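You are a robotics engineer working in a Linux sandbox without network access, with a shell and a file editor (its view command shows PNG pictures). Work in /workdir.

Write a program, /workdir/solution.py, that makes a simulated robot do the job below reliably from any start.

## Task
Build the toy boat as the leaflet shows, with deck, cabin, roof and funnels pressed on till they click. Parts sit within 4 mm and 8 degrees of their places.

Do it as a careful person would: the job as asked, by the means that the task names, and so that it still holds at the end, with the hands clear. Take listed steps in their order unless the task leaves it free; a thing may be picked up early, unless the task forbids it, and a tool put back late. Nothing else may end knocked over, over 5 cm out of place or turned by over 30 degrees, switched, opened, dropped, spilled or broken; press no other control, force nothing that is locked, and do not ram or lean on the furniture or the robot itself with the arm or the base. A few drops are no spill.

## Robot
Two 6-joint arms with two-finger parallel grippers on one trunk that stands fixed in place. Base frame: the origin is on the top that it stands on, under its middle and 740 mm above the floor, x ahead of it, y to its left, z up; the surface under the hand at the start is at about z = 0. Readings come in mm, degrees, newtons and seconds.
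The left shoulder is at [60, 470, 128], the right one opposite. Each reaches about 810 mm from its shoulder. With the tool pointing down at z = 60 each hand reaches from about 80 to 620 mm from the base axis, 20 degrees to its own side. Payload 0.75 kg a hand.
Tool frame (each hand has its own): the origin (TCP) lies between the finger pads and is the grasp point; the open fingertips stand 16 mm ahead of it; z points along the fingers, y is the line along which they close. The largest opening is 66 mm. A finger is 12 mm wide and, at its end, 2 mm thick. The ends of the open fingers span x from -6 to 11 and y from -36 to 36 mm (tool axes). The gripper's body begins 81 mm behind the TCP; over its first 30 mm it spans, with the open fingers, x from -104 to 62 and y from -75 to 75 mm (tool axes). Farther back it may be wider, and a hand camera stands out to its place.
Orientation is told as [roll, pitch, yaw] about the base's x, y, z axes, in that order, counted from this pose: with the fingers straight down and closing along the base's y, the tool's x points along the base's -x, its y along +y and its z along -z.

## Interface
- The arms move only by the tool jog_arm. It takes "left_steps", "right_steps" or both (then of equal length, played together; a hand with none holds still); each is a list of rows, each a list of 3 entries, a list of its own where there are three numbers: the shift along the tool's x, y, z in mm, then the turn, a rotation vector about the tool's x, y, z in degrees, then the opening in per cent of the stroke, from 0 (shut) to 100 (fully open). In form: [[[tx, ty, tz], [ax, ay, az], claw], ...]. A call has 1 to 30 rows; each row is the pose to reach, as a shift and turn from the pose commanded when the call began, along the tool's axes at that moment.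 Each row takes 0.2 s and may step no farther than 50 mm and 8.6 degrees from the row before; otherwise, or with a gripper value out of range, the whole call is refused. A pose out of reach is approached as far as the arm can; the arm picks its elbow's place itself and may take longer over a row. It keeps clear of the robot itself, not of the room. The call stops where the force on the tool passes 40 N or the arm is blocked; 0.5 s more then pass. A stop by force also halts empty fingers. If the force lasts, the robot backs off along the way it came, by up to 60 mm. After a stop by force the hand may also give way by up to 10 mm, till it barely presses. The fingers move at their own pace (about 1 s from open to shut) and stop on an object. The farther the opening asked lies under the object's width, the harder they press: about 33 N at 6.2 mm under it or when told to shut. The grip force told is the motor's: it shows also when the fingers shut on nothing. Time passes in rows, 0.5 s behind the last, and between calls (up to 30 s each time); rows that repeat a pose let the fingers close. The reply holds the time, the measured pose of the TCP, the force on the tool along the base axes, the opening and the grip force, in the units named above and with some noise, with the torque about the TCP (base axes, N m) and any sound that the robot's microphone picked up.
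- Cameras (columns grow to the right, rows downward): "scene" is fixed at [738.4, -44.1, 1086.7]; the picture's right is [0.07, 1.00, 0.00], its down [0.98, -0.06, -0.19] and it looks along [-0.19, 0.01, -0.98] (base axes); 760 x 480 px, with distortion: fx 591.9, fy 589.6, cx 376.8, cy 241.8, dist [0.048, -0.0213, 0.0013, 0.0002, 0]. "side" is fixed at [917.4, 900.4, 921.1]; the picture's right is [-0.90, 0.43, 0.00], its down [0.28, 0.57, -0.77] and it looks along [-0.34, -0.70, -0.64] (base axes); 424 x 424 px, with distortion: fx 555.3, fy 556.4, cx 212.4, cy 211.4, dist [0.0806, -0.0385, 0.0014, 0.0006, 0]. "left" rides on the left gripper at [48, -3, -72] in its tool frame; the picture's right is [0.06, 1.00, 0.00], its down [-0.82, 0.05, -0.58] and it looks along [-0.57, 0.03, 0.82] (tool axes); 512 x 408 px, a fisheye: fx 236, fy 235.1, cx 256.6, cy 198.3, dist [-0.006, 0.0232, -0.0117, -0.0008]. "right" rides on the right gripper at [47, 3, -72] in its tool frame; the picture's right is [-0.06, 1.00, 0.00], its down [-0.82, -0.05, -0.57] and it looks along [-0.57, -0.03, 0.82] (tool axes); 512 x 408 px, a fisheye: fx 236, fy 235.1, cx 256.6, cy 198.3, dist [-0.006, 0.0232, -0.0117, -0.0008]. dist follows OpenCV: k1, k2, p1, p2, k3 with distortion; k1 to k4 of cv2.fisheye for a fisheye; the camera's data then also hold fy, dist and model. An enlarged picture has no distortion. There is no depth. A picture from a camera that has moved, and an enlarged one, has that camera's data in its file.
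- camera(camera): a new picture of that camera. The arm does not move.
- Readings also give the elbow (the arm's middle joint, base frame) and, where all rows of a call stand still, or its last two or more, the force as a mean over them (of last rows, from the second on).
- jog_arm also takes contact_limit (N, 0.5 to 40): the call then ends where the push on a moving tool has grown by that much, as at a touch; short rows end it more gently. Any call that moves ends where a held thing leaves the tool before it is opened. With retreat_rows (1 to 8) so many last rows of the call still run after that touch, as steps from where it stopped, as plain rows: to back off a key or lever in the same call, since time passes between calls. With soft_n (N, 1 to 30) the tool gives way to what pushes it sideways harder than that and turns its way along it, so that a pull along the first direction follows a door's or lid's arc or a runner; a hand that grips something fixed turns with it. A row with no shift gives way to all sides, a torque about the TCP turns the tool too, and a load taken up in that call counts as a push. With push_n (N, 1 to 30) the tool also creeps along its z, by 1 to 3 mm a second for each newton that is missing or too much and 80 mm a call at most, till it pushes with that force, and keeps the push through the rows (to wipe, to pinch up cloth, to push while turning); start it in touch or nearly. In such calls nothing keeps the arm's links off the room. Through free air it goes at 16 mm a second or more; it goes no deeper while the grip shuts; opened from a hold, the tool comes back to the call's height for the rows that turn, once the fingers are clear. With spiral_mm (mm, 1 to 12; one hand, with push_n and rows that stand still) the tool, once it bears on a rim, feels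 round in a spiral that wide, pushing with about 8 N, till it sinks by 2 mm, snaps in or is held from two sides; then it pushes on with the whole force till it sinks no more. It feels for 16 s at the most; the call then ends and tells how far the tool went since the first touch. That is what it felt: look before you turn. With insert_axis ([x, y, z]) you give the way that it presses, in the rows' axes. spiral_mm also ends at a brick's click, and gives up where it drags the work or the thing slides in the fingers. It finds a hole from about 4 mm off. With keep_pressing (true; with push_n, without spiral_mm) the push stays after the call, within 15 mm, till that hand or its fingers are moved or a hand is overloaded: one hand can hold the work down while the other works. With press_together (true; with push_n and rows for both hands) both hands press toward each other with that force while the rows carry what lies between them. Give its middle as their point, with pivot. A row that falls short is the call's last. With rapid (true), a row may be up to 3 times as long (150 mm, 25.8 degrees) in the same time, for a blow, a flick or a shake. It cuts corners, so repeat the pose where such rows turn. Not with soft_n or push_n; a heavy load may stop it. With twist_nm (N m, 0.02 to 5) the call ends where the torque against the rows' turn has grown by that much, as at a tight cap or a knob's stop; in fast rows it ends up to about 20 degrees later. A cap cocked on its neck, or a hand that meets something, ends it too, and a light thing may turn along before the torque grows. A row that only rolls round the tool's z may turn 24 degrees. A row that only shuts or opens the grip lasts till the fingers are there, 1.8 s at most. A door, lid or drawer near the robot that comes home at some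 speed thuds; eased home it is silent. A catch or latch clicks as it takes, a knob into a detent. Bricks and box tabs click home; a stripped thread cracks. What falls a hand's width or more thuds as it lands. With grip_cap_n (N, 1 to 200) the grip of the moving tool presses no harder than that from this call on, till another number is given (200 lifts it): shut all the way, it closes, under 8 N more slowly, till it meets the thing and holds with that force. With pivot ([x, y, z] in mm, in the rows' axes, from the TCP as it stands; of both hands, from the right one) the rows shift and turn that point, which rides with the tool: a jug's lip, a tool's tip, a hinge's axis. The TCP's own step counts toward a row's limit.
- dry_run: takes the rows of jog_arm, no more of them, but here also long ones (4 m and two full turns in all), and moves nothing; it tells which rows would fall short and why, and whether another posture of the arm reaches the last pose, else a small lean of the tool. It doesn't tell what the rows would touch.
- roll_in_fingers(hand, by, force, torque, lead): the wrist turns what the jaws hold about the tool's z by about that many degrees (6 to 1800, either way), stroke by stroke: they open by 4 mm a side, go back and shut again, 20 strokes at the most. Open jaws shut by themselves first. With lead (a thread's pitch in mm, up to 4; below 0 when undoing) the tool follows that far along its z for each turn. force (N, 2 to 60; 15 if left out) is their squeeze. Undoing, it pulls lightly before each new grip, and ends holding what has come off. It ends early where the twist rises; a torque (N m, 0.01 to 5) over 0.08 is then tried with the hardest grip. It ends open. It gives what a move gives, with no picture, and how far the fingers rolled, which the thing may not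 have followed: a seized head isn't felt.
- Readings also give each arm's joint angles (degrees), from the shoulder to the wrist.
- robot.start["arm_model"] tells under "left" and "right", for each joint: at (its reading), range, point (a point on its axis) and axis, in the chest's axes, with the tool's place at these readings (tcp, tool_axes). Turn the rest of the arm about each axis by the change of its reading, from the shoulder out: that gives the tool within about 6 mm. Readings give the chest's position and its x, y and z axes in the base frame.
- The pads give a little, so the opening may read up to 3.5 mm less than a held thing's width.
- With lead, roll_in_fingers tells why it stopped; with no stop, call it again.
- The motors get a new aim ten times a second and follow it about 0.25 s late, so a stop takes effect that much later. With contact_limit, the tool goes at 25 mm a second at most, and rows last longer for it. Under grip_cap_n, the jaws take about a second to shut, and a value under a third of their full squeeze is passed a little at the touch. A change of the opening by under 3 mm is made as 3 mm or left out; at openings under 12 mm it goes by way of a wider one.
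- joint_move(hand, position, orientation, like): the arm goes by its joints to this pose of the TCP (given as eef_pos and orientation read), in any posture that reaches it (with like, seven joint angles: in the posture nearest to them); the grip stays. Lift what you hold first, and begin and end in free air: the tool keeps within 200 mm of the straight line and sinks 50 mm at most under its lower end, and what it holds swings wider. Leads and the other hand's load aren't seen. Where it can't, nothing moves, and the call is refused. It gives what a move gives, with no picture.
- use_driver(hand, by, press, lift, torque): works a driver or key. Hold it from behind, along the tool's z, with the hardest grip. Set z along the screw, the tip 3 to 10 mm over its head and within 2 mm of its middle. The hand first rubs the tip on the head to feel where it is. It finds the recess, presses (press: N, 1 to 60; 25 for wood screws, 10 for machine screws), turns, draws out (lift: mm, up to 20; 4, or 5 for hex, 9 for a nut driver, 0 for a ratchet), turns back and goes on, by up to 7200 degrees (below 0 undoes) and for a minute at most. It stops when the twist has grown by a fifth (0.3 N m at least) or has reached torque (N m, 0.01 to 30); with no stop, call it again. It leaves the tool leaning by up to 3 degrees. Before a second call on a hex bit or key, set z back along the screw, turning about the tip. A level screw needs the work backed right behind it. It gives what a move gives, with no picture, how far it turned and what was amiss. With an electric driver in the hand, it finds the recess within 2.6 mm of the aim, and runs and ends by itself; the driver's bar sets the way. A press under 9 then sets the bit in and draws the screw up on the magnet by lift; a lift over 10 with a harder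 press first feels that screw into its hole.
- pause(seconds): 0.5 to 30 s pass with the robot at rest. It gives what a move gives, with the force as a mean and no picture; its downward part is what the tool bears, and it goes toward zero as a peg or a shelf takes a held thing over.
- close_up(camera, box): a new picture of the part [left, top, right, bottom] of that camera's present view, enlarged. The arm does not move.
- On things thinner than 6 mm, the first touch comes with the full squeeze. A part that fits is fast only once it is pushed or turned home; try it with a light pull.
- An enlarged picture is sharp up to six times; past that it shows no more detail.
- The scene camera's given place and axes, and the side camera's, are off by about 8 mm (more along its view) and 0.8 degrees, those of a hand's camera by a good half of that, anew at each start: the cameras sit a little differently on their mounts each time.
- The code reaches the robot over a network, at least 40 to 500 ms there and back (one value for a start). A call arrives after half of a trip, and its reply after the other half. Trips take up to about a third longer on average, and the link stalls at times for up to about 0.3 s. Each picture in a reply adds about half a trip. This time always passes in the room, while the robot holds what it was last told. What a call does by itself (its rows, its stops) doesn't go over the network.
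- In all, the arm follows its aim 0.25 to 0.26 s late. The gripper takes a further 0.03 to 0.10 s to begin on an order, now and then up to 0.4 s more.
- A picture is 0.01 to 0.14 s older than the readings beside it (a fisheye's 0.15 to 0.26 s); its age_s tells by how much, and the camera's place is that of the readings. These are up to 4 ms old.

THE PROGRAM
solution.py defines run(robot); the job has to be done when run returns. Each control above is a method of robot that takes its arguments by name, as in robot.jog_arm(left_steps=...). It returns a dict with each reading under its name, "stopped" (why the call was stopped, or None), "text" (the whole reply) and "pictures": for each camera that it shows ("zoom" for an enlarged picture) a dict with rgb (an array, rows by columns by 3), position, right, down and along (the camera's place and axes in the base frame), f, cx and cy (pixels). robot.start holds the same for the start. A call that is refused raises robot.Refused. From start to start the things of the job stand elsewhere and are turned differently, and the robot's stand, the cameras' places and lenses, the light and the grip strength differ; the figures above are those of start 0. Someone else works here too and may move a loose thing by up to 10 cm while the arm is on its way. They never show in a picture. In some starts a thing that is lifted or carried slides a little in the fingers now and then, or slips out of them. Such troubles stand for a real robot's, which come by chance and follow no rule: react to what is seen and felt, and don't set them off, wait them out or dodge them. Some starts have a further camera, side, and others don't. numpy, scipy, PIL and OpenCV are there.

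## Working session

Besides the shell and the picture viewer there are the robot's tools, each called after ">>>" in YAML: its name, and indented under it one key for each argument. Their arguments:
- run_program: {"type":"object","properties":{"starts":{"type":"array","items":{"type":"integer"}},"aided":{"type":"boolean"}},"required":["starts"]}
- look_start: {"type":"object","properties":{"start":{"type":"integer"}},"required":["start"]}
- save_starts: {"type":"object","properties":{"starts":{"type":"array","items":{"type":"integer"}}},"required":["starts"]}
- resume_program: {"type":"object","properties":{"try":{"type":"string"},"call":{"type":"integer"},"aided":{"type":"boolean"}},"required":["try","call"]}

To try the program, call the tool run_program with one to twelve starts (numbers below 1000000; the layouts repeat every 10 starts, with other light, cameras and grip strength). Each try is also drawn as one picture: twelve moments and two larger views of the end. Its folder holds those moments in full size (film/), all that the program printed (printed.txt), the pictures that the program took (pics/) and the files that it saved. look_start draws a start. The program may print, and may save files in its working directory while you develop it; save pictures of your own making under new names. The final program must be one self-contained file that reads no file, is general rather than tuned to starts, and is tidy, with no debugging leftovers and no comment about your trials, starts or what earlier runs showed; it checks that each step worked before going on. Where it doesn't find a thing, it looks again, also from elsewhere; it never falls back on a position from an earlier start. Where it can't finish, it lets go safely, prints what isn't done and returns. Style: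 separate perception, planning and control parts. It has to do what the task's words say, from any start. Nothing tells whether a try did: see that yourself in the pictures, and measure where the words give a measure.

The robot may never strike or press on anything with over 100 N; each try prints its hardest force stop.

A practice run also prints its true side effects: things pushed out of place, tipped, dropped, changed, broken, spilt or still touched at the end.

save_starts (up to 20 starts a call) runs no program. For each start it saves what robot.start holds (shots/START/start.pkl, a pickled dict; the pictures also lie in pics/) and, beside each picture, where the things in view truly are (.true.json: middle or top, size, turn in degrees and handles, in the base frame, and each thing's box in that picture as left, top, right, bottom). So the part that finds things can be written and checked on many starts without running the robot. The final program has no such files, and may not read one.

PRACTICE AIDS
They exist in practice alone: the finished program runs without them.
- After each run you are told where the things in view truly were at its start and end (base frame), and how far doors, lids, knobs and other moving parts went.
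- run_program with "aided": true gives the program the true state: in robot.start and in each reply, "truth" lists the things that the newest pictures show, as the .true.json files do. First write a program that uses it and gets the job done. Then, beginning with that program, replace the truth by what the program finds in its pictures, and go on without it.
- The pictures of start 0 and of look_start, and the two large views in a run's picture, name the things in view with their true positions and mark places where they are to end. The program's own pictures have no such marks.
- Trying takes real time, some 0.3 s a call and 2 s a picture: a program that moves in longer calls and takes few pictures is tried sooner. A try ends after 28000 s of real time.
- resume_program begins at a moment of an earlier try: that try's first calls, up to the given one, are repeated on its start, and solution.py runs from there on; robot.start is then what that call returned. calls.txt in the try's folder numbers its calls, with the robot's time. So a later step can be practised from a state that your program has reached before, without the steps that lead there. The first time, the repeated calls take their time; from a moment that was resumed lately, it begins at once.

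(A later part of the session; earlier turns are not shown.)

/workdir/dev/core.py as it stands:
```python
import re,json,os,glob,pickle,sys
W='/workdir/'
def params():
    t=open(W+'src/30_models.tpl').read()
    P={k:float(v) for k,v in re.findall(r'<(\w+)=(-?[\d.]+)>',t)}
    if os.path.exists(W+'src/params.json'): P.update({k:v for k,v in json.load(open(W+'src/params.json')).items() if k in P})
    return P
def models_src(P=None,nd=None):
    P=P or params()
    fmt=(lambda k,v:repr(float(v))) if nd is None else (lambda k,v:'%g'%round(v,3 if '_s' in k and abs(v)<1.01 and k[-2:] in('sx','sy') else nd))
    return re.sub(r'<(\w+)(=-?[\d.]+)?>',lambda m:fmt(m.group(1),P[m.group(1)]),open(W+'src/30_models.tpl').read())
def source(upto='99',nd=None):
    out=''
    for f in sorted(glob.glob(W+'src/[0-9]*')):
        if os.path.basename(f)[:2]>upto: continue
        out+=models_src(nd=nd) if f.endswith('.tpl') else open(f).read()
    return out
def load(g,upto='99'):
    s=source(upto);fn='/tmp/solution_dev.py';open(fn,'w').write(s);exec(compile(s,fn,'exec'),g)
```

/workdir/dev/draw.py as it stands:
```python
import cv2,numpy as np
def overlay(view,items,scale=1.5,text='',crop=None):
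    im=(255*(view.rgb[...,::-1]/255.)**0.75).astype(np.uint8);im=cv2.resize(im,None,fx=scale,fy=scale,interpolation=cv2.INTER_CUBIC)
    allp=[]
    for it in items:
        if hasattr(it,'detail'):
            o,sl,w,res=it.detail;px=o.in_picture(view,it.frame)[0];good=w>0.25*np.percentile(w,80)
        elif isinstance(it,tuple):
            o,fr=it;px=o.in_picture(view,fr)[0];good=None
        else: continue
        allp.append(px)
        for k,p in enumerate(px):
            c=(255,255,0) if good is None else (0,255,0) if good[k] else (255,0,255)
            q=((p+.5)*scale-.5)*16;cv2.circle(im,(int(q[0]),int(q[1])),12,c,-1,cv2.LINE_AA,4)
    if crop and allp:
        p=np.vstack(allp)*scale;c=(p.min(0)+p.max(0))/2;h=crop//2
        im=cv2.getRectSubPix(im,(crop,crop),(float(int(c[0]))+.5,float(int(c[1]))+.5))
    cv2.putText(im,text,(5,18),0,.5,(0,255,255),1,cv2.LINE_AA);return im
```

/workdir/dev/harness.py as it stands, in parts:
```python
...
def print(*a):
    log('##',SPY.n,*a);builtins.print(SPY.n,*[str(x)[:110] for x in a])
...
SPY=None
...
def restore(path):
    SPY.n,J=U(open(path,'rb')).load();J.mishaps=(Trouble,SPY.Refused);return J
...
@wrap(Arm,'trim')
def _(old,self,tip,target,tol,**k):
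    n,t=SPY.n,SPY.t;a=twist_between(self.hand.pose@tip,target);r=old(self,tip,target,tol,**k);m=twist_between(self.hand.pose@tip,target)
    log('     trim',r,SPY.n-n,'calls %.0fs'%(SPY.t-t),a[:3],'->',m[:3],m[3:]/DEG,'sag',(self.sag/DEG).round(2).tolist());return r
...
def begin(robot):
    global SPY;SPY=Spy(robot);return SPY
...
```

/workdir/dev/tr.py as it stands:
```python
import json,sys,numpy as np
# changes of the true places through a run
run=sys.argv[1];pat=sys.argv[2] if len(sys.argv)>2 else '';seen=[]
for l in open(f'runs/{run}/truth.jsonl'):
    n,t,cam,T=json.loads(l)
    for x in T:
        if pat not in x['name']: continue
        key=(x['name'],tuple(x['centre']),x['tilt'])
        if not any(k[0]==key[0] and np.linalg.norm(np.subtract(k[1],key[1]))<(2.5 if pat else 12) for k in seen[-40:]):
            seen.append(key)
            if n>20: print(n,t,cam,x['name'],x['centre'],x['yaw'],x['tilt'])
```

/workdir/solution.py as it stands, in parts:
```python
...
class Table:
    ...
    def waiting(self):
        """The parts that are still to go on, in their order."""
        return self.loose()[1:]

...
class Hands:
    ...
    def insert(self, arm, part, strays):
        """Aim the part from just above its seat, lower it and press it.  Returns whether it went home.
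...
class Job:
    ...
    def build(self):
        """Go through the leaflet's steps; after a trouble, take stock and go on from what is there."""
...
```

>>> run_program:
  starts: [39,40,41,42,43,44,45,46]
  aided: true

```text
start 39: the program crashed; ended at 255 s after 150 calls; force stops 0; side effects: boat ballast0 is still touched; boat ballast0 does not stay where it was left; picture: runs/027_start39/film.png
truly, at the start (base frame, mm): boat hull middle [484.0, -39.0, 20.0], turned 85.0 degrees; ballast weight middle [612.0, -339.0, 15.0], turned 175.0 degrees; ballast weight middle [616.0, -289.0, 15.0], turned 175.0 degrees; paddle wheel axle middle [495.0, -300.0, 31.0], turned 175.0 degrees; boat mast middle [395.0, 268.0, 51.0], turned 94.0 degrees; toy captain middle [450.0, 271.0, 25.0], turned 94.0 degrees; orange lifebuoy middle [513.0, 267.0, 9.0], turned 94.0 degrees; white lifebuoy middle [577.0, 272.0, 9.0], turned 94.0 degrees; boat deck middle [516.0, -409.0, 22.0], turned 175.0 degrees; boat cabin middle [577.0, 164.0, 24.0], turned 94.0 degrees; cabin roof middle [497.0, 159.0, 15.0], turned 94.0 degrees; boat funnel middle [404.0, 128.0, 22.0], turned 94.0 degrees; boat funnel middle [400.0, 186.0, 22.0], turned 94.0 degrees; boat leaflet middle [196.0, 136.0, 133.0], turned 88.0 degrees; small red t-shirt middle [204.0, -254.0, 11.0], its own corners (two of the hem, then the upper outer ends) [[95.0, -281.0, 12.0], [95.0, -207.0, 8.0], [174.0, -188.0, 9.0], [176.0, -319.0, 11.0]], the middle of its top edge [92.0, -259.0, 8.0], 27% lying open; cabin parts tray middle [489.0, 204.0, 9.0], turned 94.0 degrees
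truly, at the end (base frame, mm): boat hull middle [398.0, -30.0, 20.0], turned 125.0 degrees; ballast weight middle [437.0, -84.0, 30.0], turned 125.0 degrees; ballast weight middle [616.0, -289.0, 15.0], turned 175.0 degrees; paddle wheel axle middle [495.0, -300.0, 31.0], turned 175.0 degrees; boat mast middle [395.0, 268.0, 51.0], turned 94.0 degrees; toy captain middle [450.0, 271.0, 25.0], turned 94.0 degrees; orange lifebuoy middle [377.0, -198.0, 5.0], turned 18.0 degrees; white lifebuoy middle [348.0, -256.0, 5.0], turned 20.0 degrees; boat deck middle [516.0, -409.0, 22.0], turned 175.0 degrees; boat cabin middle [577.0, 164.0, 24.0], turned 94.0 degrees; cabin roof middle [497.0, 159.0, 15.0], turned 94.0 degrees; boat funnel middle [404.0, 128.0, 22.0], turned 94.0 degrees; boat funnel middle [400.0, 186.0, 22.0], turned 94.0 degrees; deck parts tray middle [525.0, -358.0, 7.0], turned 85.0 degrees; small red t-shirt middle [204.0, -254.0, 11.0], its own corners (two of the hem, then the upper outer ends) [[95.0, -281.0, 12.0], [95.0, -207.0, 8.0], [174.0, -188.0, 9.0], [176.0, -319.0, 11.0]], the middle of its top edge [92.0, -259.0, 8.0], 27% lying open; cabin parts tray middle [489.0, 204.0, 9.0], turned 94.0 degrees
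Traceback (most recent call last):
  File "solution.py", line 2220, in run
    _run(begin(robot));SPY.camera(camera='scene');print('t',SPY.t,'real %.0f cpu %.0f'%(time.time()-T0,time.process_time()))
    ~~~~^^^^^^^^^^^^^^
  File "solution.py", line 2134, in run
    job.build()
    ~~~~~~~~~^^
  File "solution.py", line 1967, in build
    self.attempt(self.clear_hands, self.take_stock, self.advance)
    ~~~~~~~~~~~~^^^^^^^^^^^^^^^^^^^^^^^^^^^^^^^^^^^^^^^^^^^^^^^^^
  File "solution.py", line 1953, in attempt
    step()
    ~~~~^^
  File "solution.py", line 2179, in <lambda>
    old=getattr(cls,name);setattr(cls,name,lambda self,*a,**k:f(old,self,*a,**k))
                                                              ~^^^^^^^^^^^^^^^^^
  File "solution.py", line 2215, in _
    m,self.mishaps=self.mishaps,None;checkpoint(self);self.mishaps=m;old(self)
                                                                     ~~~^^^^^^
  File "solution.py", line 2047, in advance
    return self.fit(waiting[0])
           ~~~~~~~~^^^^^^^^^^^^
  File "solution.py", line 2129, in fit
    self.hands.seat(arm, put[1])
    ~~~~~~~~~~~~~~~^^^^^^^^^^^^^
  File "solution.py", line 1857, in seat
    if not any(self.insert(arm, part, strays) for _ in range(INSERTIONS)):
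           ~~~^^^^^^^^^^^^^^^^^^^^^^^^^^^^^^^^^^^^^^^^^^^^^^^^^^^^^^^^^^^
  File "solution.py", line 1857, in <genexpr>
    if not any(self.insert(arm, part, strays) for _ in range(INSERTIONS)):
               ~~~~~~~~~~~^^^^^^^^^^^^^^^^^^^
  File "solution.py", line 1880, in insert
    self.hover(arm, part, shift(*aim, part.depth))
    ~~~~~~~~~~^^^^^^^^^^^^^^^^^^^^^^^^^^^^^^^^^^^^
  File "solution.py", line 1897, in hover
    arm.trim(part.local, twisted(part.target() @ mouth, HOVER * arm.arc(part.local)[0]), AIMING, 5)
    ~~~~~~~~^^^^^^^^^^^^^^^^^^^^^^^^^^^^^^^^^^^^^^^^^^^^^^^^^^^^^^^^^^^^^^^^^^^^^^^^^^^^^^^^^^^^^^^
  File "solution.py", line 2179, in <lambda>
    old=getattr(cls,name);setattr(cls,name,lambda self,*a,**k:f(old,self,*a,**k))
                                                              ~^^^^^^^^^^^^^^^^^
TypeError: _() takes 5 positional arguments but 6 were given

start 40: the program crashed; ended at 311 s after 155 calls; force stops 0; side effects: boat ballast1 is still touched; boat ballast1 does not stay where it was left; picture: runs/027_start40/film.png
truly, at the start (base frame, mm): boat hull middle [494.0, -88.0, 20.0], turned 85.0 degrees; ballast weight middle [594.0, -323.0, 15.0], turned 175.0 degrees; ballast weight middle [598.0, -274.0, 15.0], turned 175.0 degrees; paddle wheel axle middle [477.0, -285.0, 31.0], turned 175.0 degrees; boat mast middle [412.0, 262.0, 51.0], turned 97.0 degrees; toy captain middle [467.0, 268.0, 25.0], turned 97.0 degrees; orange lifebuoy middle [530.0, 268.0, 9.0], turned 97.0 degrees; white lifebuoy middle [594.0, 275.0, 9.0], turned 97.0 degrees; boat deck middle [498.0, -394.0, 22.0], turned 175.0 degrees; boat cabin middle [599.0, 168.0, 24.0], turned 97.0 degrees; cabin roof middle [520.0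, 159.0, 15.0], turned 97.0 degrees; boat funnel middle [429.0, 123.0, 22.0], turned 97.0 degrees; boat funnel middle [422.0, 180.0, 22.0], turned 97.0 degrees; boat leaflet middle [196.0, 156.0, 133.0], turned 87.0 degrees; small red t-shirt middle [204.0, -254.0, 11.0], its own corners (two of the hem, then the upper outer ends) [[95.0, -281.0, 12.0], [95.0, -207.0, 8.0], [174.0, -188.0, 9.0], [176.0, -319.0, 11.0]], the middle of its top edge [92.0, -259.0, 8.0], 27% lying open; cabin parts tray middle [510.0, 203.0, 9.0], turned 97.0 degrees
truly, at the end (base frame, mm): boat hull middle [395.0, -32.0, 20.0], turned 128.0 degrees; ballast weight middle [594.0, -323.0, 15.0], turned 175.0 degrees; ballast weight middle [437.0, -85.0, 32.0], turned 128.0 degrees; paddle wheel axle middle [477.0, -285.0, 31.0], turned 175.0 degrees; boat mast middle [412.0, 262.0, 51.0], turned 97.0 degrees; toy captain middle [467.0, 268.0, 25.0], turned 97.0 degrees; orange lifebuoy middle [387.0, -171.0, 5.0], turned 35.0 degrees; white lifebuoy middle [347.0, -262.0, 5.0], turned -4.0 degrees; boat deck middle [498.0, -394.0, 22.0], turned 175.0 degrees; boat cabin middle [599.0, 168.0, 24.0], turned 97.0 degrees; cabin roof middle [520.0, 159.0, 15.0], turned 97.0 degrees; boat funnel middle [474.0, 123.0, 22.0], turned 76.0 degrees; boat funnel middle [422.0, 180.0, 22.0], turned 97.0 degrees; deck parts tray middle [507.0, -342.0, 7.0], turned 85.0 degrees; small red t-shirt middle [204.0, -254.0, 11.0], its own corners (two of the hem, then the upper outer ends) [[95.0, -281.0, 12.0], [95.0, -207.0, 8.0], [174.0, -188.0, 9.0], [176.0, -319.0, 11.0]], the middle of its top edge [92.0, -259.0, 8.0], 27% lying open; cabin parts tray middle [510.0, 203.0, 9.0], turned 97.0 degrees
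Traceback (most recent call last):
  File "solution.py", line 2220, in run
    _run(begin(robot));SPY.camera(camera='scene');print('t',SPY.t,'real %.0f cpu %.0f'%(time.time()-T0,time.process_time()))
    ~~~~^^^^^^^^^^^^^^
  File "solution.py", line 2134, in run
    job.build()
    ~~~~~~~~~^^
  File "solution.py", line 1967, in build
    self.attempt(self.clear_hands, self.take_stock, self.advance)
    ~~~~~~~~~~~~^^^^^^^^^^^^^^^^^^^^^^^^^^^^^^^^^^^^^^^^^^^^^^^^^
  File "solution.py", line 1953, in attempt
    step()
    ~~~~^^
  File "solution.py", line 2179, in <lambda>
    old=getattr(cls,name);setattr(cls,name,lambda self,*a,**k:f(old,self,*a,**k))
                                                              ~^^^^^^^^^^^^^^^^^
  File "solution.py", line 2215, in _
    m,self.mishaps=self.mishaps,None;checkpoint(self);self.mishaps=m;old(self)
                                                                     ~~~^^^^^^
  File "solution.py", line 2047, in advance
    return self.fit(waiting[0])
           ~~~~~~~~^^^^^^^^^^^^
  File "solution.py", line 2129, in fit
    self.hands.seat(arm, put[1])
    ~~~~~~~~~~~~~~~^^^^^^^^^^^^^
  File "solution.py", line 1857, in seat
    if not any(self.insert(arm, part, strays) for _ in range(INSERTIONS)):
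           ~~~^^^^^^^^^^^^^^^^^^^^^^^^^^^^^^^^^^^^^^^^^^^^^^^^^^^^^^^^^^^
  File "solution.py", line 1857, in <genexpr>
    if not any(self.insert(arm, part, strays) for _ in range(INSERTIONS)):
               ~~~~~~~~~~~^^^^^^^^^^^^^^^^^^^
  File "solution.py", line 1880, in insert
    self.hover(arm, part, shift(*aim, part.depth))
    ~~~~~~~~~~^^^^^^^^^^^^^^^^^^^^^^^^^^^^^^^^^^^^
  File "solution.py", line 1897, in hover
    arm.trim(part.local, twisted(part.target() @ mouth, HOVER * arm.arc(part.local)[0]), AIMING, 5)
    ~~~~~~~~^^^^^^^^^^^^^^^^^^^^^^^^^^^^^^^^^^^^^^^^^^^^^^^^^^^^^^^^^^^^^^^^^^^^^^^^^^^^^^^^^^^^^^^
  File "solution.py", line 2179, in <lambda>
    old=getattr(cls,name);setattr(cls,name,lambda self,*a,**k:f(old,self,*a,**k))
                                                              ~^^^^^^^^^^^^^^^^^
TypeError: _() takes 5 positional arguments but 6 were given

start 41: the program crashed; ended at 280 s after 177 calls; force stops 0; side effects: boat ballast1 is still touched; picture: runs/027_start41/film.png
truly, at the start (base frame, mm): boat hull middle [479.0, -74.0, 20.0], turned 115.0 degrees; ballast weight middle [602.0, -302.0, 15.0], turned -170.0 degrees; ballast weight middle [594.0, -252.0, 15.0], turned -170.0 degrees; paddle wheel axle middle [479.0, -294.0, 31.0], turned -170.0 degrees; boat mast middle [397.0, 260.0, 51.0], turned 95.0 degrees; toy captain middle [452.0, 265.0, 25.0], turned 95.0 degrees; orange lifebuoy middle [515.0, 262.0, 9.0], turned 95.0 degrees; white lifebuoy middle [579.0, 267.0, 9.0], turned 95.0 degrees; boat deck middle [527.0, -394.0, 22.0], turned -170.0 degrees; boat cabin middle [581.0, 160.0, 24.0], turned 95.0 degrees; cabin roof middle [501.0, 154.0, 15.0], turned 95.0 degrees; boat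 funnel middle [408.0, 121.0, 22.0], turned 95.0 degrees; boat funnel middle [404.0, 179.0, 22.0], turned 95.0 degrees; boat leaflet middle [193.0, 72.0, 133.0], turned 89.0 degrees; cabin parts tray middle [492.0, 198.0, 9.0], turned 95.0 degrees; small red t-shirt middle [204.0, -254.0, 11.0], its own corners (two of the hem, then the upper outer ends) [[95.0, -281.0, 12.0], [95.0, -207.0, 8.0], [174.0, -188.0, 9.0], [176.0, -319.0, 11.0]], the middle of its top edge [92.0, -259.0, 8.0], 27% lying open
truly, at the end (base frame, mm): boat hull middle [399.0, -29.0, 20.0], turned 127.0 degrees; ballast weight middle [602.0, -302.0, 15.0], turned -170.0 degrees; ballast weight middle [439.0, -83.0, 28.0], turned 126.0 degrees; paddle wheel axle middle [479.0, -294.0, 31.0], turned -170.0 degrees; boat mast middle [397.0, 260.0, 51.0], turned 95.0 degrees; toy captain middle [452.0, 265.0, 25.0], turned 95.0 degrees; orange lifebuoy middle [388.0, -198.0, 5.0], turned 66.0 degrees; white lifebuoy middle [349.0, -231.0, 5.0], turned 5.0 degrees; boat deck middle [527.0, -394.0, 22.0], turned -170.0 degrees; boat cabin middle [581.0, 160.0, 24.0], turned 95.0 degrees; cabin roof middle [501.0, 154.0, 15.0], turned 95.0 degrees; boat funnel middle [408.0, 121.0, 22.0], turned 95.0 degrees; boat funnel middle [404.0, 179.0, 22.0], turned 95.0 degrees; deck parts tray middle [523.0, -342.0, 7.0], turned 100.0 degrees; boat leaflet middle [193.0, 72.0, 133.0], turned 89.0 degrees; cabin parts tray middle [492.0, 198.0, 9.0], turned 95.0 degrees
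Traceback (most recent call last):
  File "solution.py", line 2220, in run
    _run(begin(robot));SPY.camera(camera='scene');print('t',SPY.t,'real %.0f cpu %.0f'%(time.time()-T0,time.process_time()))
    ~~~~^^^^^^^^^^^^^^
  File "solution.py", line 2134, in run
    job.build()
    ~~~~~~~~~^^
  File "solution.py", line 1967, in build
    self.attempt(self.clear_hands, self.take_stock, self.advance)
    ~~~~~~~~~~~~^^^^^^^^^^^^^^^^^^^^^^^^^^^^^^^^^^^^^^^^^^^^^^^^^
  File "solution.py", line 1953, in attempt
    step()
    ~~~~^^
  File "solution.py", line 2179, in <lambda>
    old=getattr(cls,name);setattr(cls,name,lambda self,*a,**k:f(old,self,*a,**k))
                                                              ~^^^^^^^^^^^^^^^^^
  File "solution.py", line 2215, in _
    m,self.mishaps=self.mishaps,None;checkpoint(self);self.mishaps=m;old(self)
                                                                     ~~~^^^^^^
  File "solution.py", line 2047, in advance
    return self.fit(waiting[0])
           ~~~~~~~~^^^^^^^^^^^^
  File "solution.py", line 2129, in fit
    self.hands.seat(arm, put[1])
    ~~~~~~~~~~~~~~~^^^^^^^^^^^^^
  File "solution.py", line 1857, in seat
    if not any(self.insert(arm, part, strays) for _ in range(INSERTIONS)):
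           ~~~^^^^^^^^^^^^^^^^^^^^^^^^^^^^^^^^^^^^^^^^^^^^^^^^^^^^^^^^^^^
  File "solution.py", line 1857, in <genexpr>
    if not any(self.insert(arm, part, strays) for _ in range(INSERTIONS)):
               ~~~~~~~~~~~^^^^^^^^^^^^^^^^^^^
  File "solution.py", line 1880, in insert
    self.hover(arm, part, shift(*aim, part.depth))
    ~~~~~~~~~~^^^^^^^^^^^^^^^^^^^^^^^^^^^^^^^^^^^^
  File "solution.py", line 1897, in hover
    arm.trim(part.local, twisted(part.target() @ mouth, HOVER * arm.arc(part.local)[0]), AIMING, 5)
    ~~~~~~~~^^^^^^^^^^^^^^^^^^^^^^^^^^^^^^^^^^^^^^^^^^^^^^^^^^^^^^^^^^^^^^^^^^^^^^^^^^^^^^^^^^^^^^^
  File "solution.py", line 2179, in <lambda>
    old=getattr(cls,name);setattr(cls,name,lambda self,*a,**k:f(old,self,*a,**k))
                                                              ~^^^^^^^^^^^^^^^^^
TypeError: _() takes 5 positional arguments but 6 were given

start 42: the program crashed; ended at 245 s after 139 calls; force stops 0; side effects: boat ballast1 is still touched; boat ballast1 does not stay where it was left; picture: runs/027_start42/film.png
truly, at the start (base frame, mm): boat hull middle [480.0, -78.0, 20.0], turned 77.0 degrees; ballast weight middle [605.0, -308.0, 15.0], turned 175.0 degrees; ballast weight middle [609.0, -258.0, 15.0], turned 175.0 degrees; paddle wheel axle middle [488.0, -268.0, 31.0], turned 175.0 degrees; boat mast middle [418.0, 259.0, 51.0], turned 88.0 degrees; toy captain middle [473.0, 257.0, 25.0], turned 88.0 degrees; orange lifebuoy middle [536.0, 248.0, 9.0], turned 88.0 degrees; white lifebuoy middle [600.0, 246.0, 9.0], turned 88.0 degrees; boat deck middle [508.0, -377.0, 22.0], turned 175.0 degrees; boat cabin middle [590.0, 139.0, 24.0], turned 88.0 degrees; cabin roof middle [510.0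, 141.0, 15.0], turned 88.0 degrees; boat funnel middle [414.0, 119.0, 22.0], turned 88.0 degrees; boat funnel middle [416.0, 177.0, 22.0], turned 88.0 degrees; boat leaflet middle [193.0, 76.0, 133.0], turned 99.0 degrees; small red t-shirt middle [204.0, -254.0, 11.0], its own corners (two of the hem, then the upper outer ends) [[95.0, -281.0, 12.0], [95.0, -207.0, 8.0], [174.0, -188.0, 9.0], [176.0, -319.0, 11.0]], the middle of its top edge [92.0, -259.0, 8.0], 27% lying open; deck parts tray middle [518.0, -326.0, 7.0], turned 85.0 degrees
truly, at the end (base frame, mm): boat hull middle [403.0, -25.0, 20.0], turned 125.0 degrees; ballast weight middle [605.0, -308.0, 15.0], turned 175.0 degrees; ballast weight middle [442.0, -80.0, 26.0], turned 125.0 degrees; paddle wheel axle middle [488.0, -268.0, 31.0], turned 175.0 degrees; boat mast middle [418.0, 259.0, 51.0], turned 88.0 degrees; toy captain middle [473.0, 257.0, 25.0], turned 88.0 degrees; orange lifebuoy middle [358.0, -254.0, 5.0], turned 74.0 degrees; white lifebuoy middle [329.0, 77.0, 5.0], turned 32.0 degrees; boat deck middle [508.0, -377.0, 22.0], turned 175.0 degrees; boat cabin middle [590.0, 139.0, 24.0], turned 88.0 degrees; cabin roof middle [510.0, 141.0, 15.0], turned 88.0 degrees; boat funnel middle [414.0, 119.0, 22.0], turned 88.0 degrees; boat funnel middle [416.0, 177.0, 22.0], turned 88.0 degrees; deck parts tray middle [518.0, -326.0, 7.0], turned 85.0 degrees; cabin parts tray middle [506.0, 186.0, 9.0], turned 88.0 degrees; boat leaflet middle [193.0, 76.0, 133.0], turned 99.0 degrees
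95 Trouble: the white buoy is not where it was
Traceback (most recent call last):
  File "solution.py", line 2220, in run
    _run(begin(robot));SPY.camera(camera='scene');print('t',SPY.t,'real %.0f cpu %.0f'%(time.time()-T0,time.process_time()))
    ~~~~^^^^^^^^^^^^^^
  File "solution.py", line 2134, in run
    job.build()
    ~~~~~~~~~^^
  File "solution.py", line 1967, in build
    self.attempt(self.clear_hands, self.take_stock, self.advance)
    ~~~~~~~~~~~~^^^^^^^^^^^^^^^^^^^^^^^^^^^^^^^^^^^^^^^^^^^^^^^^^
  File "solution.py", line 1953, in attempt
    step()
    ~~~~^^
  File "solution.py", line 2179, in <lambda>
    old=getattr(cls,name);setattr(cls,name,lambda self,*a,**k:f(old,self,*a,**k))
                                                              ~^^^^^^^^^^^^^^^^^
  File "solution.py", line 2215, in _
    m,self.mishaps=self.mishaps,None;checkpoint(self);self.mishaps=m;old(self)
                                                                     ~~~^^^^^^
  File "solution.py", line 2047, in advance
    return self.fit(waiting[0])
           ~~~~~~~~^^^^^^^^^^^^
  File "solution.py", line 2129, in fit
    self.hands.seat(arm, put[1])
    ~~~~~~~~~~~~~~~^^^^^^^^^^^^^
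  File "solution.py", line 1857, in seat
    if not any(self.insert(arm, part, strays) for _ in range(INSERTIONS)):
           ~~~^^^^^^^^^^^^^^^^^^^^^^^^^^^^^^^^^^^^^^^^^^^^^^^^^^^^^^^^^^^
  File "solution.py", line 1857, in <genexpr>
    if not any(self.insert(arm, part, strays) for _ in range(INSERTIONS)):
               ~~~~~~~~~~~^^^^^^^^^^^^^^^^^^^
  File "solution.py", line 1880, in insert
    self.hover(arm, part, shift(*aim, part.depth))
    ~~~~~~~~~~^^^^^^^^^^^^^^^^^^^^^^^^^^^^^^^^^^^^
  File "solution.py", line 1897, in hover
    arm.trim(part.local, twisted(part.target() @ mouth, HOVER * arm.arc(part.local)[0]), AIMING, 5)
    ~~~~~~~~^^^^^^^^^^^^^^^^^^^^^^^^^^^^^^^^^^^^^^^^^^^^^^^^^^^^^^^^^^^^^^^^^^^^^^^^^^^^^^^^^^^^^^^
  File "solution.py", line 2179, in <lambda>
    old=getattr(cls,name);setattr(cls,name,lambda self,*a,**k:f(old,self,*a,**k))
                                                              ~^^^^^^^^^^^^^^^^^
TypeError: _() takes 5 positional arguments but 6 were given

start 43: the program crashed; ended at 270 s after 160 calls; force stops 0; side effects: boat ballast0 is still touched; boat ballast0 does not stay where it was left; picture: runs/027_start43/film.png
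truly, at the start (base frame, mm): boat hull middle [481.0, -47.0, 20.0], turned 89.0 degrees; ballast weight middle [611.0, -302.0, 15.0], turned 174.0 degrees; ballast weight middle [617.0, -252.0, 15.0], turned 174.0 degrees; paddle wheel axle middle [495.0, -260.0, 31.0], turned 174.0 degrees; boat mast middle [429.0, 258.0, 51.0], turned 92.0 degrees; toy captain middle [484.0, 261.0, 25.0], turned 92.0 degrees; orange lifebuoy middle [547.0, 255.0, 9.0], turned 92.0 degrees; white lifebuoy middle [611.0, 258.0, 9.0], turned 92.0 degrees; boat deck middle [513.0, -369.0, 22.0], turned 174.0 degrees; boat cabin middle [609.0, 151.0, 24.0], turned 92.0 degrees; cabin roof middle [529.0, 147.0, 15.0], turned 92.0 degrees; boat funnel middle [435.0, 118.0, 22.0], turned 92.0 degrees; boat funnel middle [432.0, 176.0, 22.0], turned 92.0 degrees; small red t-shirt middle [204.0, -254.0, 11.0], its own corners (two of the hem, then the upper outer ends) [[95.0, -281.0, 12.0], [95.0, -207.0, 8.0], [174.0, -188.0, 9.0], [176.0, -319.0, 11.0]], the middle of its top edge [92.0, -259.0, 8.0], 27% lying open; boat leaflet middle [198.0, 119.0, 133.0], turned 89.0 degrees; deck parts tray middle [524.0, -318.0, 7.0], turned 84.0 degrees
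truly, at the end (base frame, mm): boat hull middle [411.0, -34.0, 20.0], turned 124.0 degrees; ballast weight middle [448.0, -90.0, 29.0], turned 123.0 degrees; ballast weight middle [617.0, -252.0, 15.0], turned 174.0 degrees; paddle wheel axle middle [495.0, -260.0, 31.0], turned 174.0 degrees; boat mast middle [429.0, 258.0, 51.0], turned 92.0 degrees; toy captain middle [484.0, 261.0, 25.0], turned 92.0 degrees; orange lifebuoy middle [396.0, -160.0, 5.0], turned 110.0 degrees; white lifebuoy middle [368.0, -259.0, 5.0], turned 82.0 degrees; boat deck middle [513.0, -369.0, 22.0], turned 174.0 degrees; boat cabin middle [609.0, 151.0, 24.0], turned 92.0 degrees; cabin roof middle [529.0, 147.0, 15.0], turned 92.0 degrees; boat funnel middle [435.0, 118.0, 22.0], turned 92.0 degrees; boat funnel middle [432.0, 176.0, 22.0], turned 92.0 degrees; deck parts tray middle [524.0, -318.0, 7.0], turned 84.0 degrees; cabin parts tray middle [522.0, 192.0, 9.0], turned 92.0 degrees; small red t-shirt middle [204.0, -254.0, 11.0], its own corners (two of the hem, then the upper outer ends) [[95.0, -281.0, 12.0], [95.0, -207.0, 8.0], [174.0, -188.0, 9.0], [176.0, -319.0, 11.0]], the middle of its top edge [92.0, -259.0, 8.0], 27% lying open
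70 Trouble: the white buoy is not where it was
Traceback (most recent call last):
  File "solution.py", line 2220, in run
    _run(begin(robot));SPY.camera(camera='scene');print('t',SPY.t,'real %.0f cpu %.0f'%(time.time()-T0,time.process_time()))
    ~~~~^^^^^^^^^^^^^^
  File "solution.py", line 2134, in run
    job.build()
    ~~~~~~~~~^^
  File "solution.py", line 1967, in build
    self.attempt(self.clear_hands, self.take_stock, self.advance)
    ~~~~~~~~~~~~^^^^^^^^^^^^^^^^^^^^^^^^^^^^^^^^^^^^^^^^^^^^^^^^^
  File "solution.py", line 1953, in attempt
    step()
    ~~~~^^
  File "solution.py", line 2179, in <lambda>
    old=getattr(cls,name);setattr(cls,name,lambda self,*a,**k:f(old,self,*a,**k))
                                                              ~^^^^^^^^^^^^^^^^^
  File "solution.py", line 2215, in _
    m,self.mishaps=self.mishaps,None;checkpoint(self);self.mishaps=m;old(self)
                                                                     ~~~^^^^^^
  File "solution.py", line 2047, in advance
    return self.fit(waiting[0])
           ~~~~~~~~^^^^^^^^^^^^
  File "solution.py", line 2129, in fit
    self.hands.seat(arm, put[1])
    ~~~~~~~~~~~~~~~^^^^^^^^^^^^^
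  File "solution.py", line 1857, in seat
    if not any(self.insert(arm, part, strays) for _ in range(INSERTIONS)):
           ~~~^^^^^^^^^^^^^^^^^^^^^^^^^^^^^^^^^^^^^^^^^^^^^^^^^^^^^^^^^^^
  File "solution.py", line 1857, in <genexpr>
    if not any(self.insert(arm, part, strays) for _ in range(INSERTIONS)):
               ~~~~~~~~~~~^^^^^^^^^^^^^^^^^^^
  File "solution.py", line 1880, in insert
    self.hover(arm, part, shift(*aim, part.depth))
    ~~~~~~~~~~^^^^^^^^^^^^^^^^^^^^^^^^^^^^^^^^^^^^
  File "solution.py", line 1897, in hover
    arm.trim(part.local, twisted(part.target() @ mouth, HOVER * arm.arc(part.local)[0]), AIMING, 5)
    ~~~~~~~~^^^^^^^^^^^^^^^^^^^^^^^^^^^^^^^^^^^^^^^^^^^^^^^^^^^^^^^^^^^^^^^^^^^^^^^^^^^^^^^^^^^^^^^
  File "solution.py", line 2179, in <lambda>
    old=getattr(cls,name);setattr(cls,name,lambda self,*a,**k:f(old,self,*a,**k))
                                                              ~^^^^^^^^^^^^^^^^^
TypeError: _() takes 5 positional arguments but 6 were given

start 44: the program crashed; ended at 272 s after 155 calls; force stops 0; side effects: boat ballast0 is still touched; boat ballast0 does not stay where it was left; picture: runs/027_start44/film.png
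truly, at the start (base frame, mm): boat hull middle [485.0, -66.0, 20.0], turned 123.0 degrees; ballast weight middle [600.0, -328.0, 15.0], turned 170.0 degrees; ballast weight middle [608.0, -279.0, 15.0], turned 170.0 degrees; paddle wheel axle middle [486.0, -280.0, 31.0], turned 170.0 degrees; boat mast middle [405.0, 258.0, 51.0], turned 91.0 degrees; toy captain middle [460.0, 258.0, 25.0], turned 91.0 degrees; orange lifebuoy middle [523.0, 251.0, 9.0], turned 91.0 degrees; white lifebuoy middle [587.0, 251.0, 9.0], turned 91.0 degrees; boat deck middle [498.0, -390.0, 22.0], turned 170.0 degrees; boat cabin middle [581.0, 144.0, 24.0], turned 91.0 degrees; cabin roof middle [501.0, 144.0, 15.0], turned 91.0 degrees; boat funnel middle [406.0, 118.0, 22.0], turned 91.0 degrees; boat funnel middle [406.0, 176.0, 22.0], turned 91.0 degrees; boat leaflet middle [198.0, 104.0, 133.0], turned 88.0 degrees; small red t-shirt middle [204.0, -254.0, 11.0], its own corners (two of the hem, then the upper outer ends) [[95.0, -281.0, 12.0], [95.0, -207.0, 8.0], [174.0, -188.0, 9.0], [176.0, -319.0, 11.0]], the middle of its top edge [92.0, -259.0, 8.0], 27% lying open; cabin parts tray middle [496.0, 189.0, 9.0], turned 91.0 degrees
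truly, at the end (base frame, mm): boat hull middle [394.0, -31.0, 20.0], turned 126.0 degrees; ballast weight middle [435.0, -87.0, 30.0], turned -55.0 degrees; ballast weight middle [608.0, -279.0, 15.0], turned 170.0 degrees; paddle wheel axle middle [486.0, -280.0, 31.0], turned 170.0 degrees; boat mast middle [405.0, 258.0, 51.0], turned 91.0 degrees; toy captain middle [460.0, 258.0, 25.0], turned 91.0 degrees; orange lifebuoy middle [344.0, -260.0, 5.0], turned 15.0 degrees; white lifebuoy middle [384.0, -159.0, 5.0], turned 1.0 degrees; boat deck middle [498.0, -390.0, 22.0], turned 170.0 degrees; boat cabin middle [581.0, 144.0, 24.0], turned 91.0 degrees; cabin roof middle [501.0, 144.0, 15.0], turned 91.0 degrees; boat funnel middle [406.0, 118.0, 22.0], turned 91.0 degrees; boat funnel middle [406.0, 176.0, 22.0], turned 91.0 degrees; deck parts tray middle [512.0, -340.0, 7.0], turned 80.0 degrees; cabin parts tray middle [496.0, 189.0, 9.0], turned 91.0 degrees; small red t-shirt middle [204.0, -254.0, 11.0], its own corners (two of the hem, then the upper outer ends) [[95.0, -281.0, 12.0], [95.0, -207.0, 8.0], [174.0, -188.0, 9.0], [176.0, -319.0, 11.0]], the middle of its top edge [92.0, -259.0, 8.0], 27% lying open
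Traceback (most recent call last):
  File "solution.py", line 2220, in run
    _run(begin(robot));SPY.camera(camera='scene');print('t',SPY.t,'real %.0f cpu %.0f'%(time.time()-T0,time.process_time()))
    ~~~~^^^^^^^^^^^^^^
  File "solution.py", line 2134, in run
    job.build()
    ~~~~~~~~~^^
  File "solution.py", line 1967, in build
    self.attempt(self.clear_hands, self.take_stock, self.advance)
    ~~~~~~~~~~~~^^^^^^^^^^^^^^^^^^^^^^^^^^^^^^^^^^^^^^^^^^^^^^^^^
  File "solution.py", line 1953, in attempt
    step()
    ~~~~^^
  File "solution.py", line 2179, in <lambda>
    old=getattr(cls,name);setattr(cls,name,lambda self,*a,**k:f(old,self,*a,**k))
                                                              ~^^^^^^^^^^^^^^^^^
  File "solution.py", line 2215, in _
    m,self.mishaps=self.mishaps,None;checkpoint(self);self.mishaps=m;old(self)
                                                                     ~~~^^^^^^
  File "solution.py", line 2047, in advance
    return self.fit(waiting[0])
           ~~~~~~~~^^^^^^^^^^^^
  File "solution.py", line 2129, in fit
    self.hands.seat(arm, put[1])
    ~~~~~~~~~~~~~~~^^^^^^^^^^^^^
  File "solution.py", line 1857, in seat
    if not any(self.insert(arm, part, strays) for _ in range(INSERTIONS)):
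           ~~~^^^^^^^^^^^^^^^^^^^^^^^^^^^^^^^^^^^^^^^^^^^^^^^^^^^^^^^^^^^
  File "solution.py", line 1857, in <genexpr>
    if not any(self.insert(arm, part, strays) for _ in range(INSERTIONS)):
               ~~~~~~~~~~~^^^^^^^^^^^^^^^^^^^
  File "solution.py", line 1880, in insert
    self.hover(arm, part, shift(*aim, part.depth))
    ~~~~~~~~~~^^^^^^^^^^^^^^^^^^^^^^^^^^^^^^^^^^^^
  File "solution.py", line 1897, in hover
    arm.trim(part.local, twisted(part.target() @ mouth, HOVER * arm.arc(part.local)[0]), AIMING, 5)
    ~~~~~~~~^^^^^^^^^^^^^^^^^^^^^^^^^^^^^^^^^^^^^^^^^^^^^^^^^^^^^^^^^^^^^^^^^^^^^^^^^^^^^^^^^^^^^^^
  File "solution.py", line 2179, in <lambda>
    old=getattr(cls,name);setattr(cls,name,lambda self,*a,**k:f(old,self,*a,**k))
                                                              ~^^^^^^^^^^^^^^^^^
TypeError: _() takes 5 positional arguments but 6 were given

start 45: the program crashed; ended at 297 s after 159 calls; force stops 0; side effects: boat ballast1 is still touched; boat ballast1 does not stay where it was left; picture: runs/027_start45/film.png
truly, at the start (base frame, mm): boat hull middle [445.0, -101.0, 20.0], turned 111.0 degrees; ballast weight middle [598.0, -337.0, 15.0], turned 174.0 degrees; ballast weight middle [603.0, -288.0, 15.0], turned 174.0 degrees; paddle wheel axle middle [482.0, -296.0, 31.0], turned 174.0 degrees; boat mast middle [414.0, 257.0, 51.0], turned 91.0 degrees; toy captain middle [469.0, 258.0, 25.0], turned 91.0 degrees; orange lifebuoy middle [532.0, 252.0, 9.0], turned 91.0 degrees; white lifebuoy middle [596.0, 253.0, 9.0], turned 91.0 degrees; boat deck middle [500.0, -405.0, 22.0], turned 174.0 degrees; boat cabin middle [591.0, 146.0, 24.0], turned 91.0 degrees; cabin roof middle [511.0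, 144.0, 15.0], turned 91.0 degrees; boat funnel middle [416.0, 117.0, 22.0], turned 91.0 degrees; boat funnel middle [415.0, 175.0, 22.0], turned 91.0 degrees; boat leaflet middle [188.0, 75.0, 133.0], turned 92.0 degrees; small red t-shirt middle [204.0, -254.0, 11.0], its own corners (two of the hem, then the upper outer ends) [[95.0, -281.0, 12.0], [95.0, -207.0, 8.0], [174.0, -188.0, 9.0], [176.0, -319.0, 11.0]], the middle of its top edge [92.0, -259.0, 8.0], 27% lying open; deck parts tray middle [511.0, -354.0, 7.0], turned 84.0 degrees
truly, at the end (base frame, mm): boat hull middle [386.0, -34.0, 20.0], turned 127.0 degrees; ballast weight middle [598.0, -337.0, 15.0], turned 174.0 degrees; ballast weight middle [427.0, -86.0, 28.0], turned 127.0 degrees; paddle wheel axle middle [482.0, -296.0, 31.0], turned 174.0 degrees; boat mast middle [414.0, 257.0, 51.0], turned 91.0 degrees; toy captain middle [469.0, 258.0, 25.0], turned 91.0 degrees; orange lifebuoy middle [339.0, -266.0, 5.0], turned -59.0 degrees; white lifebuoy middle [381.0, -163.0, 5.0], turned 16.0 degrees; boat deck middle [500.0, -405.0, 22.0], turned 174.0 degrees; boat cabin middle [591.0, 146.0, 24.0], turned 91.0 degrees; cabin roof middle [511.0, 144.0, 15.0], turned 91.0 degrees; boat funnel middle [416.0, 117.0, 22.0], turned 91.0 degrees; boat funnel middle [415.0, 175.0, 22.0], turned 91.0 degrees; deck parts tray middle [511.0, -354.0, 7.0], turned 84.0 degrees; small red t-shirt middle [204.0, -254.0, 11.0], its own corners (two of the hem, then the upper outer ends) [[95.0, -281.0, 12.0], [95.0, -207.0, 8.0], [174.0, -188.0, 9.0], [176.0, -319.0, 11.0]], the middle of its top edge [92.0, -259.0, 8.0], 27% lying open; boat leaflet middle [188.0, 75.0, 133.0], turned 92.0 degrees
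Traceback (most recent call last):
  File "solution.py", line 2220, in run
    _run(begin(robot));SPY.camera(camera='scene');print('t',SPY.t,'real %.0f cpu %.0f'%(time.time()-T0,time.process_time()))
    ~~~~^^^^^^^^^^^^^^
  File "solution.py", line 2134, in run
    job.build()
    ~~~~~~~~~^^
  File "solution.py", line 1967, in build
    self.attempt(self.clear_hands, self.take_stock, self.advance)
    ~~~~~~~~~~~~^^^^^^^^^^^^^^^^^^^^^^^^^^^^^^^^^^^^^^^^^^^^^^^^^
  File "solution.py", line 1953, in attempt
    step()
    ~~~~^^
  File "solution.py", line 2179, in <lambda>
    old=getattr(cls,name);setattr(cls,name,lambda self,*a,**k:f(old,self,*a,**k))
                                                              ~^^^^^^^^^^^^^^^^^
  File "solution.py", line 2215, in _
    m,self.mishaps=self.mishaps,None;checkpoint(self);self.mishaps=m;old(self)
                                                                     ~~~^^^^^^
  File "solution.py", line 2047, in advance
    return self.fit(waiting[0])
           ~~~~~~~~^^^^^^^^^^^^
  File "solution.py", line 2129, in fit
    self.hands.seat(arm, put[1])
    ~~~~~~~~~~~~~~~^^^^^^^^^^^^^
  File "solution.py", line 1857, in seat
    if not any(self.insert(arm, part, strays) for _ in range(INSERTIONS)):
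           ~~~^^^^^^^^^^^^^^^^^^^^^^^^^^^^^^^^^^^^^^^^^^^^^^^^^^^^^^^^^^^
  File "solution.py", line 1857, in <genexpr>
    if not any(self.insert(arm, part, strays) for _ in range(INSERTIONS)):
               ~~~~~~~~~~~^^^^^^^^^^^^^^^^^^^
  File "solution.py", line 1880, in insert
    self.hover(arm, part, shift(*aim, part.depth))
    ~~~~~~~~~~^^^^^^^^^^^^^^^^^^^^^^^^^^^^^^^^^^^^
  File "solution.py", line 1897, in hover
    arm.trim(part.local, twisted(part.target() @ mouth, HOVER * arm.arc(part.local)[0]), AIMING, 5)
    ~~~~~~~~^^^^^^^^^^^^^^^^^^^^^^^^^^^^^^^^^^^^^^^^^^^^^^^^^^^^^^^^^^^^^^^^^^^^^^^^^^^^^^^^^^^^^^^
  File "solution.py", line 2179, in <lambda>
    old=getattr(cls,name);setattr(cls,name,lambda self,*a,**k:f(old,self,*a,**k))
                                                              ~^^^^^^^^^^^^^^^^^
TypeError: _() takes 5 positional arguments but 6 were given

start 46: the program crashed; ended at 264 s after 161 calls; force stops 0; side effects: boat ballast1 is still touched; boat ballast1 does not stay where it was left; picture: runs/027_start46/film.png
truly, at the start (base frame, mm): boat hull middle [463.0, -84.0, 20.0], turned 120.0 degrees; ballast weight middle [596.0, -336.0, 15.0], turned 172.0 degrees; ballast weight middle [603.0, -286.0, 15.0], turned 172.0 degrees; paddle wheel axle middle [481.0, -291.0, 31.0], turned 172.0 degrees; boat mast middle [424.0, 268.0, 51.0], turned 94.0 degrees; toy captain middle [478.0, 272.0, 25.0], turned 94.0 degrees; orange lifebuoy middle [542.0, 268.0, 9.0], turned 94.0 degrees; white lifebuoy middle [606.0, 272.0, 9.0], turned 94.0 degrees; boat deck middle [496.0, -401.0, 22.0], turned 172.0 degrees; boat cabin middle [606.0, 165.0, 24.0], turned 94.0 degrees; cabin roof middle [526.0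, 160.0, 15.0], turned 94.0 degrees; boat funnel middle [433.0, 129.0, 22.0], turned 94.0 degrees; boat funnel middle [429.0, 187.0, 22.0], turned 94.0 degrees; boat leaflet middle [190.0, 73.0, 133.0], turned 83.0 degrees; small red t-shirt middle [204.0, -254.0, 11.0], its own corners (two of the hem, then the upper outer ends) [[95.0, -281.0, 12.0], [95.0, -207.0, 8.0], [174.0, -188.0, 9.0], [176.0, -319.0, 11.0]], the middle of its top edge [92.0, -259.0, 8.0], 27% lying open; deck parts tray middle [508.0, -350.0, 7.0], turned 82.0 degrees
truly, at the end (base frame, mm): boat hull middle [400.0, -26.0, 20.0], turned 126.0 degrees; ballast weight middle [596.0, -336.0, 15.0], turned 172.0 degrees; ballast weight middle [440.0, -80.0, 28.0], turned 126.0 degrees; paddle wheel axle middle [481.0, -291.0, 31.0], turned 172.0 degrees; boat mast middle [424.0, 268.0, 51.0], turned 94.0 degrees; toy captain middle [478.0, 272.0, 25.0], turned 94.0 degrees; orange lifebuoy middle [382.0, -184.0, 5.0], turned 2.0 degrees; white lifebuoy middle [356.0, -255.0, 5.0], turned -28.0 degrees; boat deck middle [496.0, -401.0, 22.0], turned 172.0 degrees; boat cabin middle [606.0, 165.0, 24.0], turned 94.0 degrees; cabin roof middle [526.0, 160.0, 15.0], turned 94.0 degrees; boat funnel middle [433.0, 129.0, 22.0], turned 94.0 degrees; boat funnel middle [429.0, 187.0, 22.0], turned 94.0 degrees; deck parts tray middle [508.0, -350.0, 7.0], turned 82.0 degrees; boat leaflet middle [190.0, 73.0, 133.0], turned 83.0 degrees; small red t-shirt middle [204.0, -254.0, 11.0], its own corners (two of the hem, then the upper outer ends) [[95.0, -281.0, 12.0], [95.0, -207.0, 8.0], [174.0, -188.0, 9.0], [176.0, -319.0, 11.0]], the middle of its top edge [92.0, -259.0, 8.0], 27% lying open
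Traceback (most recent call last):
  File "solution.py", line 2220, in run
    _run(begin(robot));SPY.camera(camera='scene');print('t',SPY.t,'real %.0f cpu %.0f'%(time.time()-T0,time.process_time()))
    ~~~~^^^^^^^^^^^^^^
  File "solution.py", line 2134, in run
    job.build()
    ~~~~~~~~~^^
  File "solution.py", line 1967, in build
    self.attempt(self.clear_hands, self.take_stock, self.advance)
    ~~~~~~~~~~~~^^^^^^^^^^^^^^^^^^^^^^^^^^^^^^^^^^^^^^^^^^^^^^^^^
  File "solution.py", line 1953, in attempt
    step()
    ~~~~^^
  File "solution.py", line 2179, in <lambda>
    old=getattr(cls,name);setattr(cls,name,lambda self,*a,**k:f(old,self,*a,**k))
                                                              ~^^^^^^^^^^^^^^^^^
  File "solution.py", line 2215, in _
    m,self.mishaps=self.mishaps,None;checkpoint(self);self.mishaps=m;old(self)
                                                                     ~~~^^^^^^
  File "solution.py", line 2047, in advance
    return self.fit(waiting[0])
           ~~~~~~~~^^^^^^^^^^^^
  File "solution.py", line 2129, in fit
    self.hands.seat(arm, put[1])
    ~~~~~~~~~~~~~~~^^^^^^^^^^^^^
  File "solution.py", line 1857, in seat
    if not any(self.insert(arm, part, strays) for _ in range(INSERTIONS)):
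           ~~~^^^^^^^^^^^^^^^^^^^^^^^^^^^^^^^^^^^^^^^^^^^^^^^^^^^^^^^^^^^
  File "solution.py", line 1857, in <genexpr>
    if not any(self.insert(arm, part, strays) for _ in range(INSERTIONS)):
               ~~~~~~~~~~~^^^^^^^^^^^^^^^^^^^
  File "solution.py", line 1880, in insert
    self.hover(arm, part, shift(*aim, part.depth))
    ~~~~~~~~~~^^^^^^^^^^^^^^^^^^^^^^^^^^^^^^^^^^^^
  File "solution.py", line 1897, in hover
    arm.trim(part.local, twisted(part.target() @ mouth, HOVER * arm.arc(part.local)[0]), AIMING, 5)
    ~~~~~~~~^^^^^^^^^^^^^^^^^^^^^^^^^^^^^^^^^^^^^^^^^^^^^^^^^^^^^^^^^^^^^^^^^^^^^^^^^^^^^^^^^^^^^^^
  File "solution.py", line 2179, in <lambda>
    old=getattr(cls,name);setattr(cls,name,lambda self,*a,**k:f(old,self,*a,**k))
                                                              ~^^^^^^^^^^^^^^^^^
TypeError: _() takes 5 positional arguments but 6 were given
```

```bash
cd /workdir && sed -i 's/def _(old,self,tip,target,tol,\*\*k):/def _(old,self,tip,target,tol,*b):/; s/r=old(self,tip,target,tol,\*\*k)/r=old(self,tip,target,tol,*b)/' dev/harness.py && grep -v -E " see |trim" runs/027_start42/log.txt | sed -n '16,60p' | cut -c1-140; python dev/tr.py 027_start42 "white life"; ls runs/027_start42/cp*
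```

```text
== checkpoint call 22 t 16.8 real 77 cpu 18
-- take 22 orange buoy [532.6 236.7   4. ] left t29 h-91 cost0 open46
   held 30.4
== checkpoint call 45 t 75.2 real 136 cpu 25
-- take 45 orange buoy [390.8  -2.    0.5] right t10 h58 cost0 open46
   held 31.5
== checkpoint call 67 t 111.1 real 180 cpu 28
-- take 67 white buoy [602.1 240.4   4. ] left t30 h-16 cost0 open46
   held 30.6
== checkpoint call 92 t 157.1 real 228 cpu 34
-- take 92 white buoy [391.6  -1.7   1. ] right t9 h58 cost0 open46
## 95 Trouble: the white buoy is not where it was
   found 101 scene white buoy m0.77 c0.17 [331.1  72.4   0.1] h28 lean0
== checkpoint call 101 t 175.7 real 252 cpu 38
-- take 101 hull [481.7 -82.5  -0. ] right t10 h76 cost0 open18
   held 3.9
== checkpoint call 124 t 221.6 real 308 cpu 49
-- take 124 aft weight [ 605.8 -263.8    4. ] right t10 h-5 cost0 open30
   held 15.1
82 141.6 left white lifebuoy [393.0, 4.0, 14.0] 29.0 1
87 148.1 left white lifebuoy [392.0, 2.0, 5.0] 29.0 0
95 166.8 right white lifebuoy [329.0, 77.0, 5.0] 32.0 0
runs/027_start42/cp_101.pkl
runs/027_start42/cp_124.pkl
runs/027_start42/cp_22.pkl
runs/027_start42/cp_45.pkl
runs/027_start42/cp_67.pkl
runs/027_start42/cp_92.pkl
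```

```bash
cd /workdir && cat > dev/res.py <<'E'
"""python dev/res.py RUN CALL [x_file]: build a solution.py that goes on from a checkpoint"""
import sys;sys.path.insert(0,'/workdir/dev')
import core
s=core.source()+'\n\n'+open('/workdir/dev/harness.py').read()+'''
def tweak(J): pass
'''+''.join(open('/workdir/dev/'+f+'.py').read() for f in sys.argv[3:])+'''
def run(robot):
    begin(robot);J=restore('/workdir/runs/%s/cp_%s.pkl');J.start_up=lambda:None;tweak(J);J.build()
    print('left',[p.name for p in J.table.waiting()]);SPY.camera(camera='scene');print('t',SPY.t)
'''%tuple(sys.argv[1:3])
open('/workdir/solution.py','w').write(s);compile(s,'solution.py','exec')
E
python dev/res.py 027_start42 124
```

```text
(no output)
```

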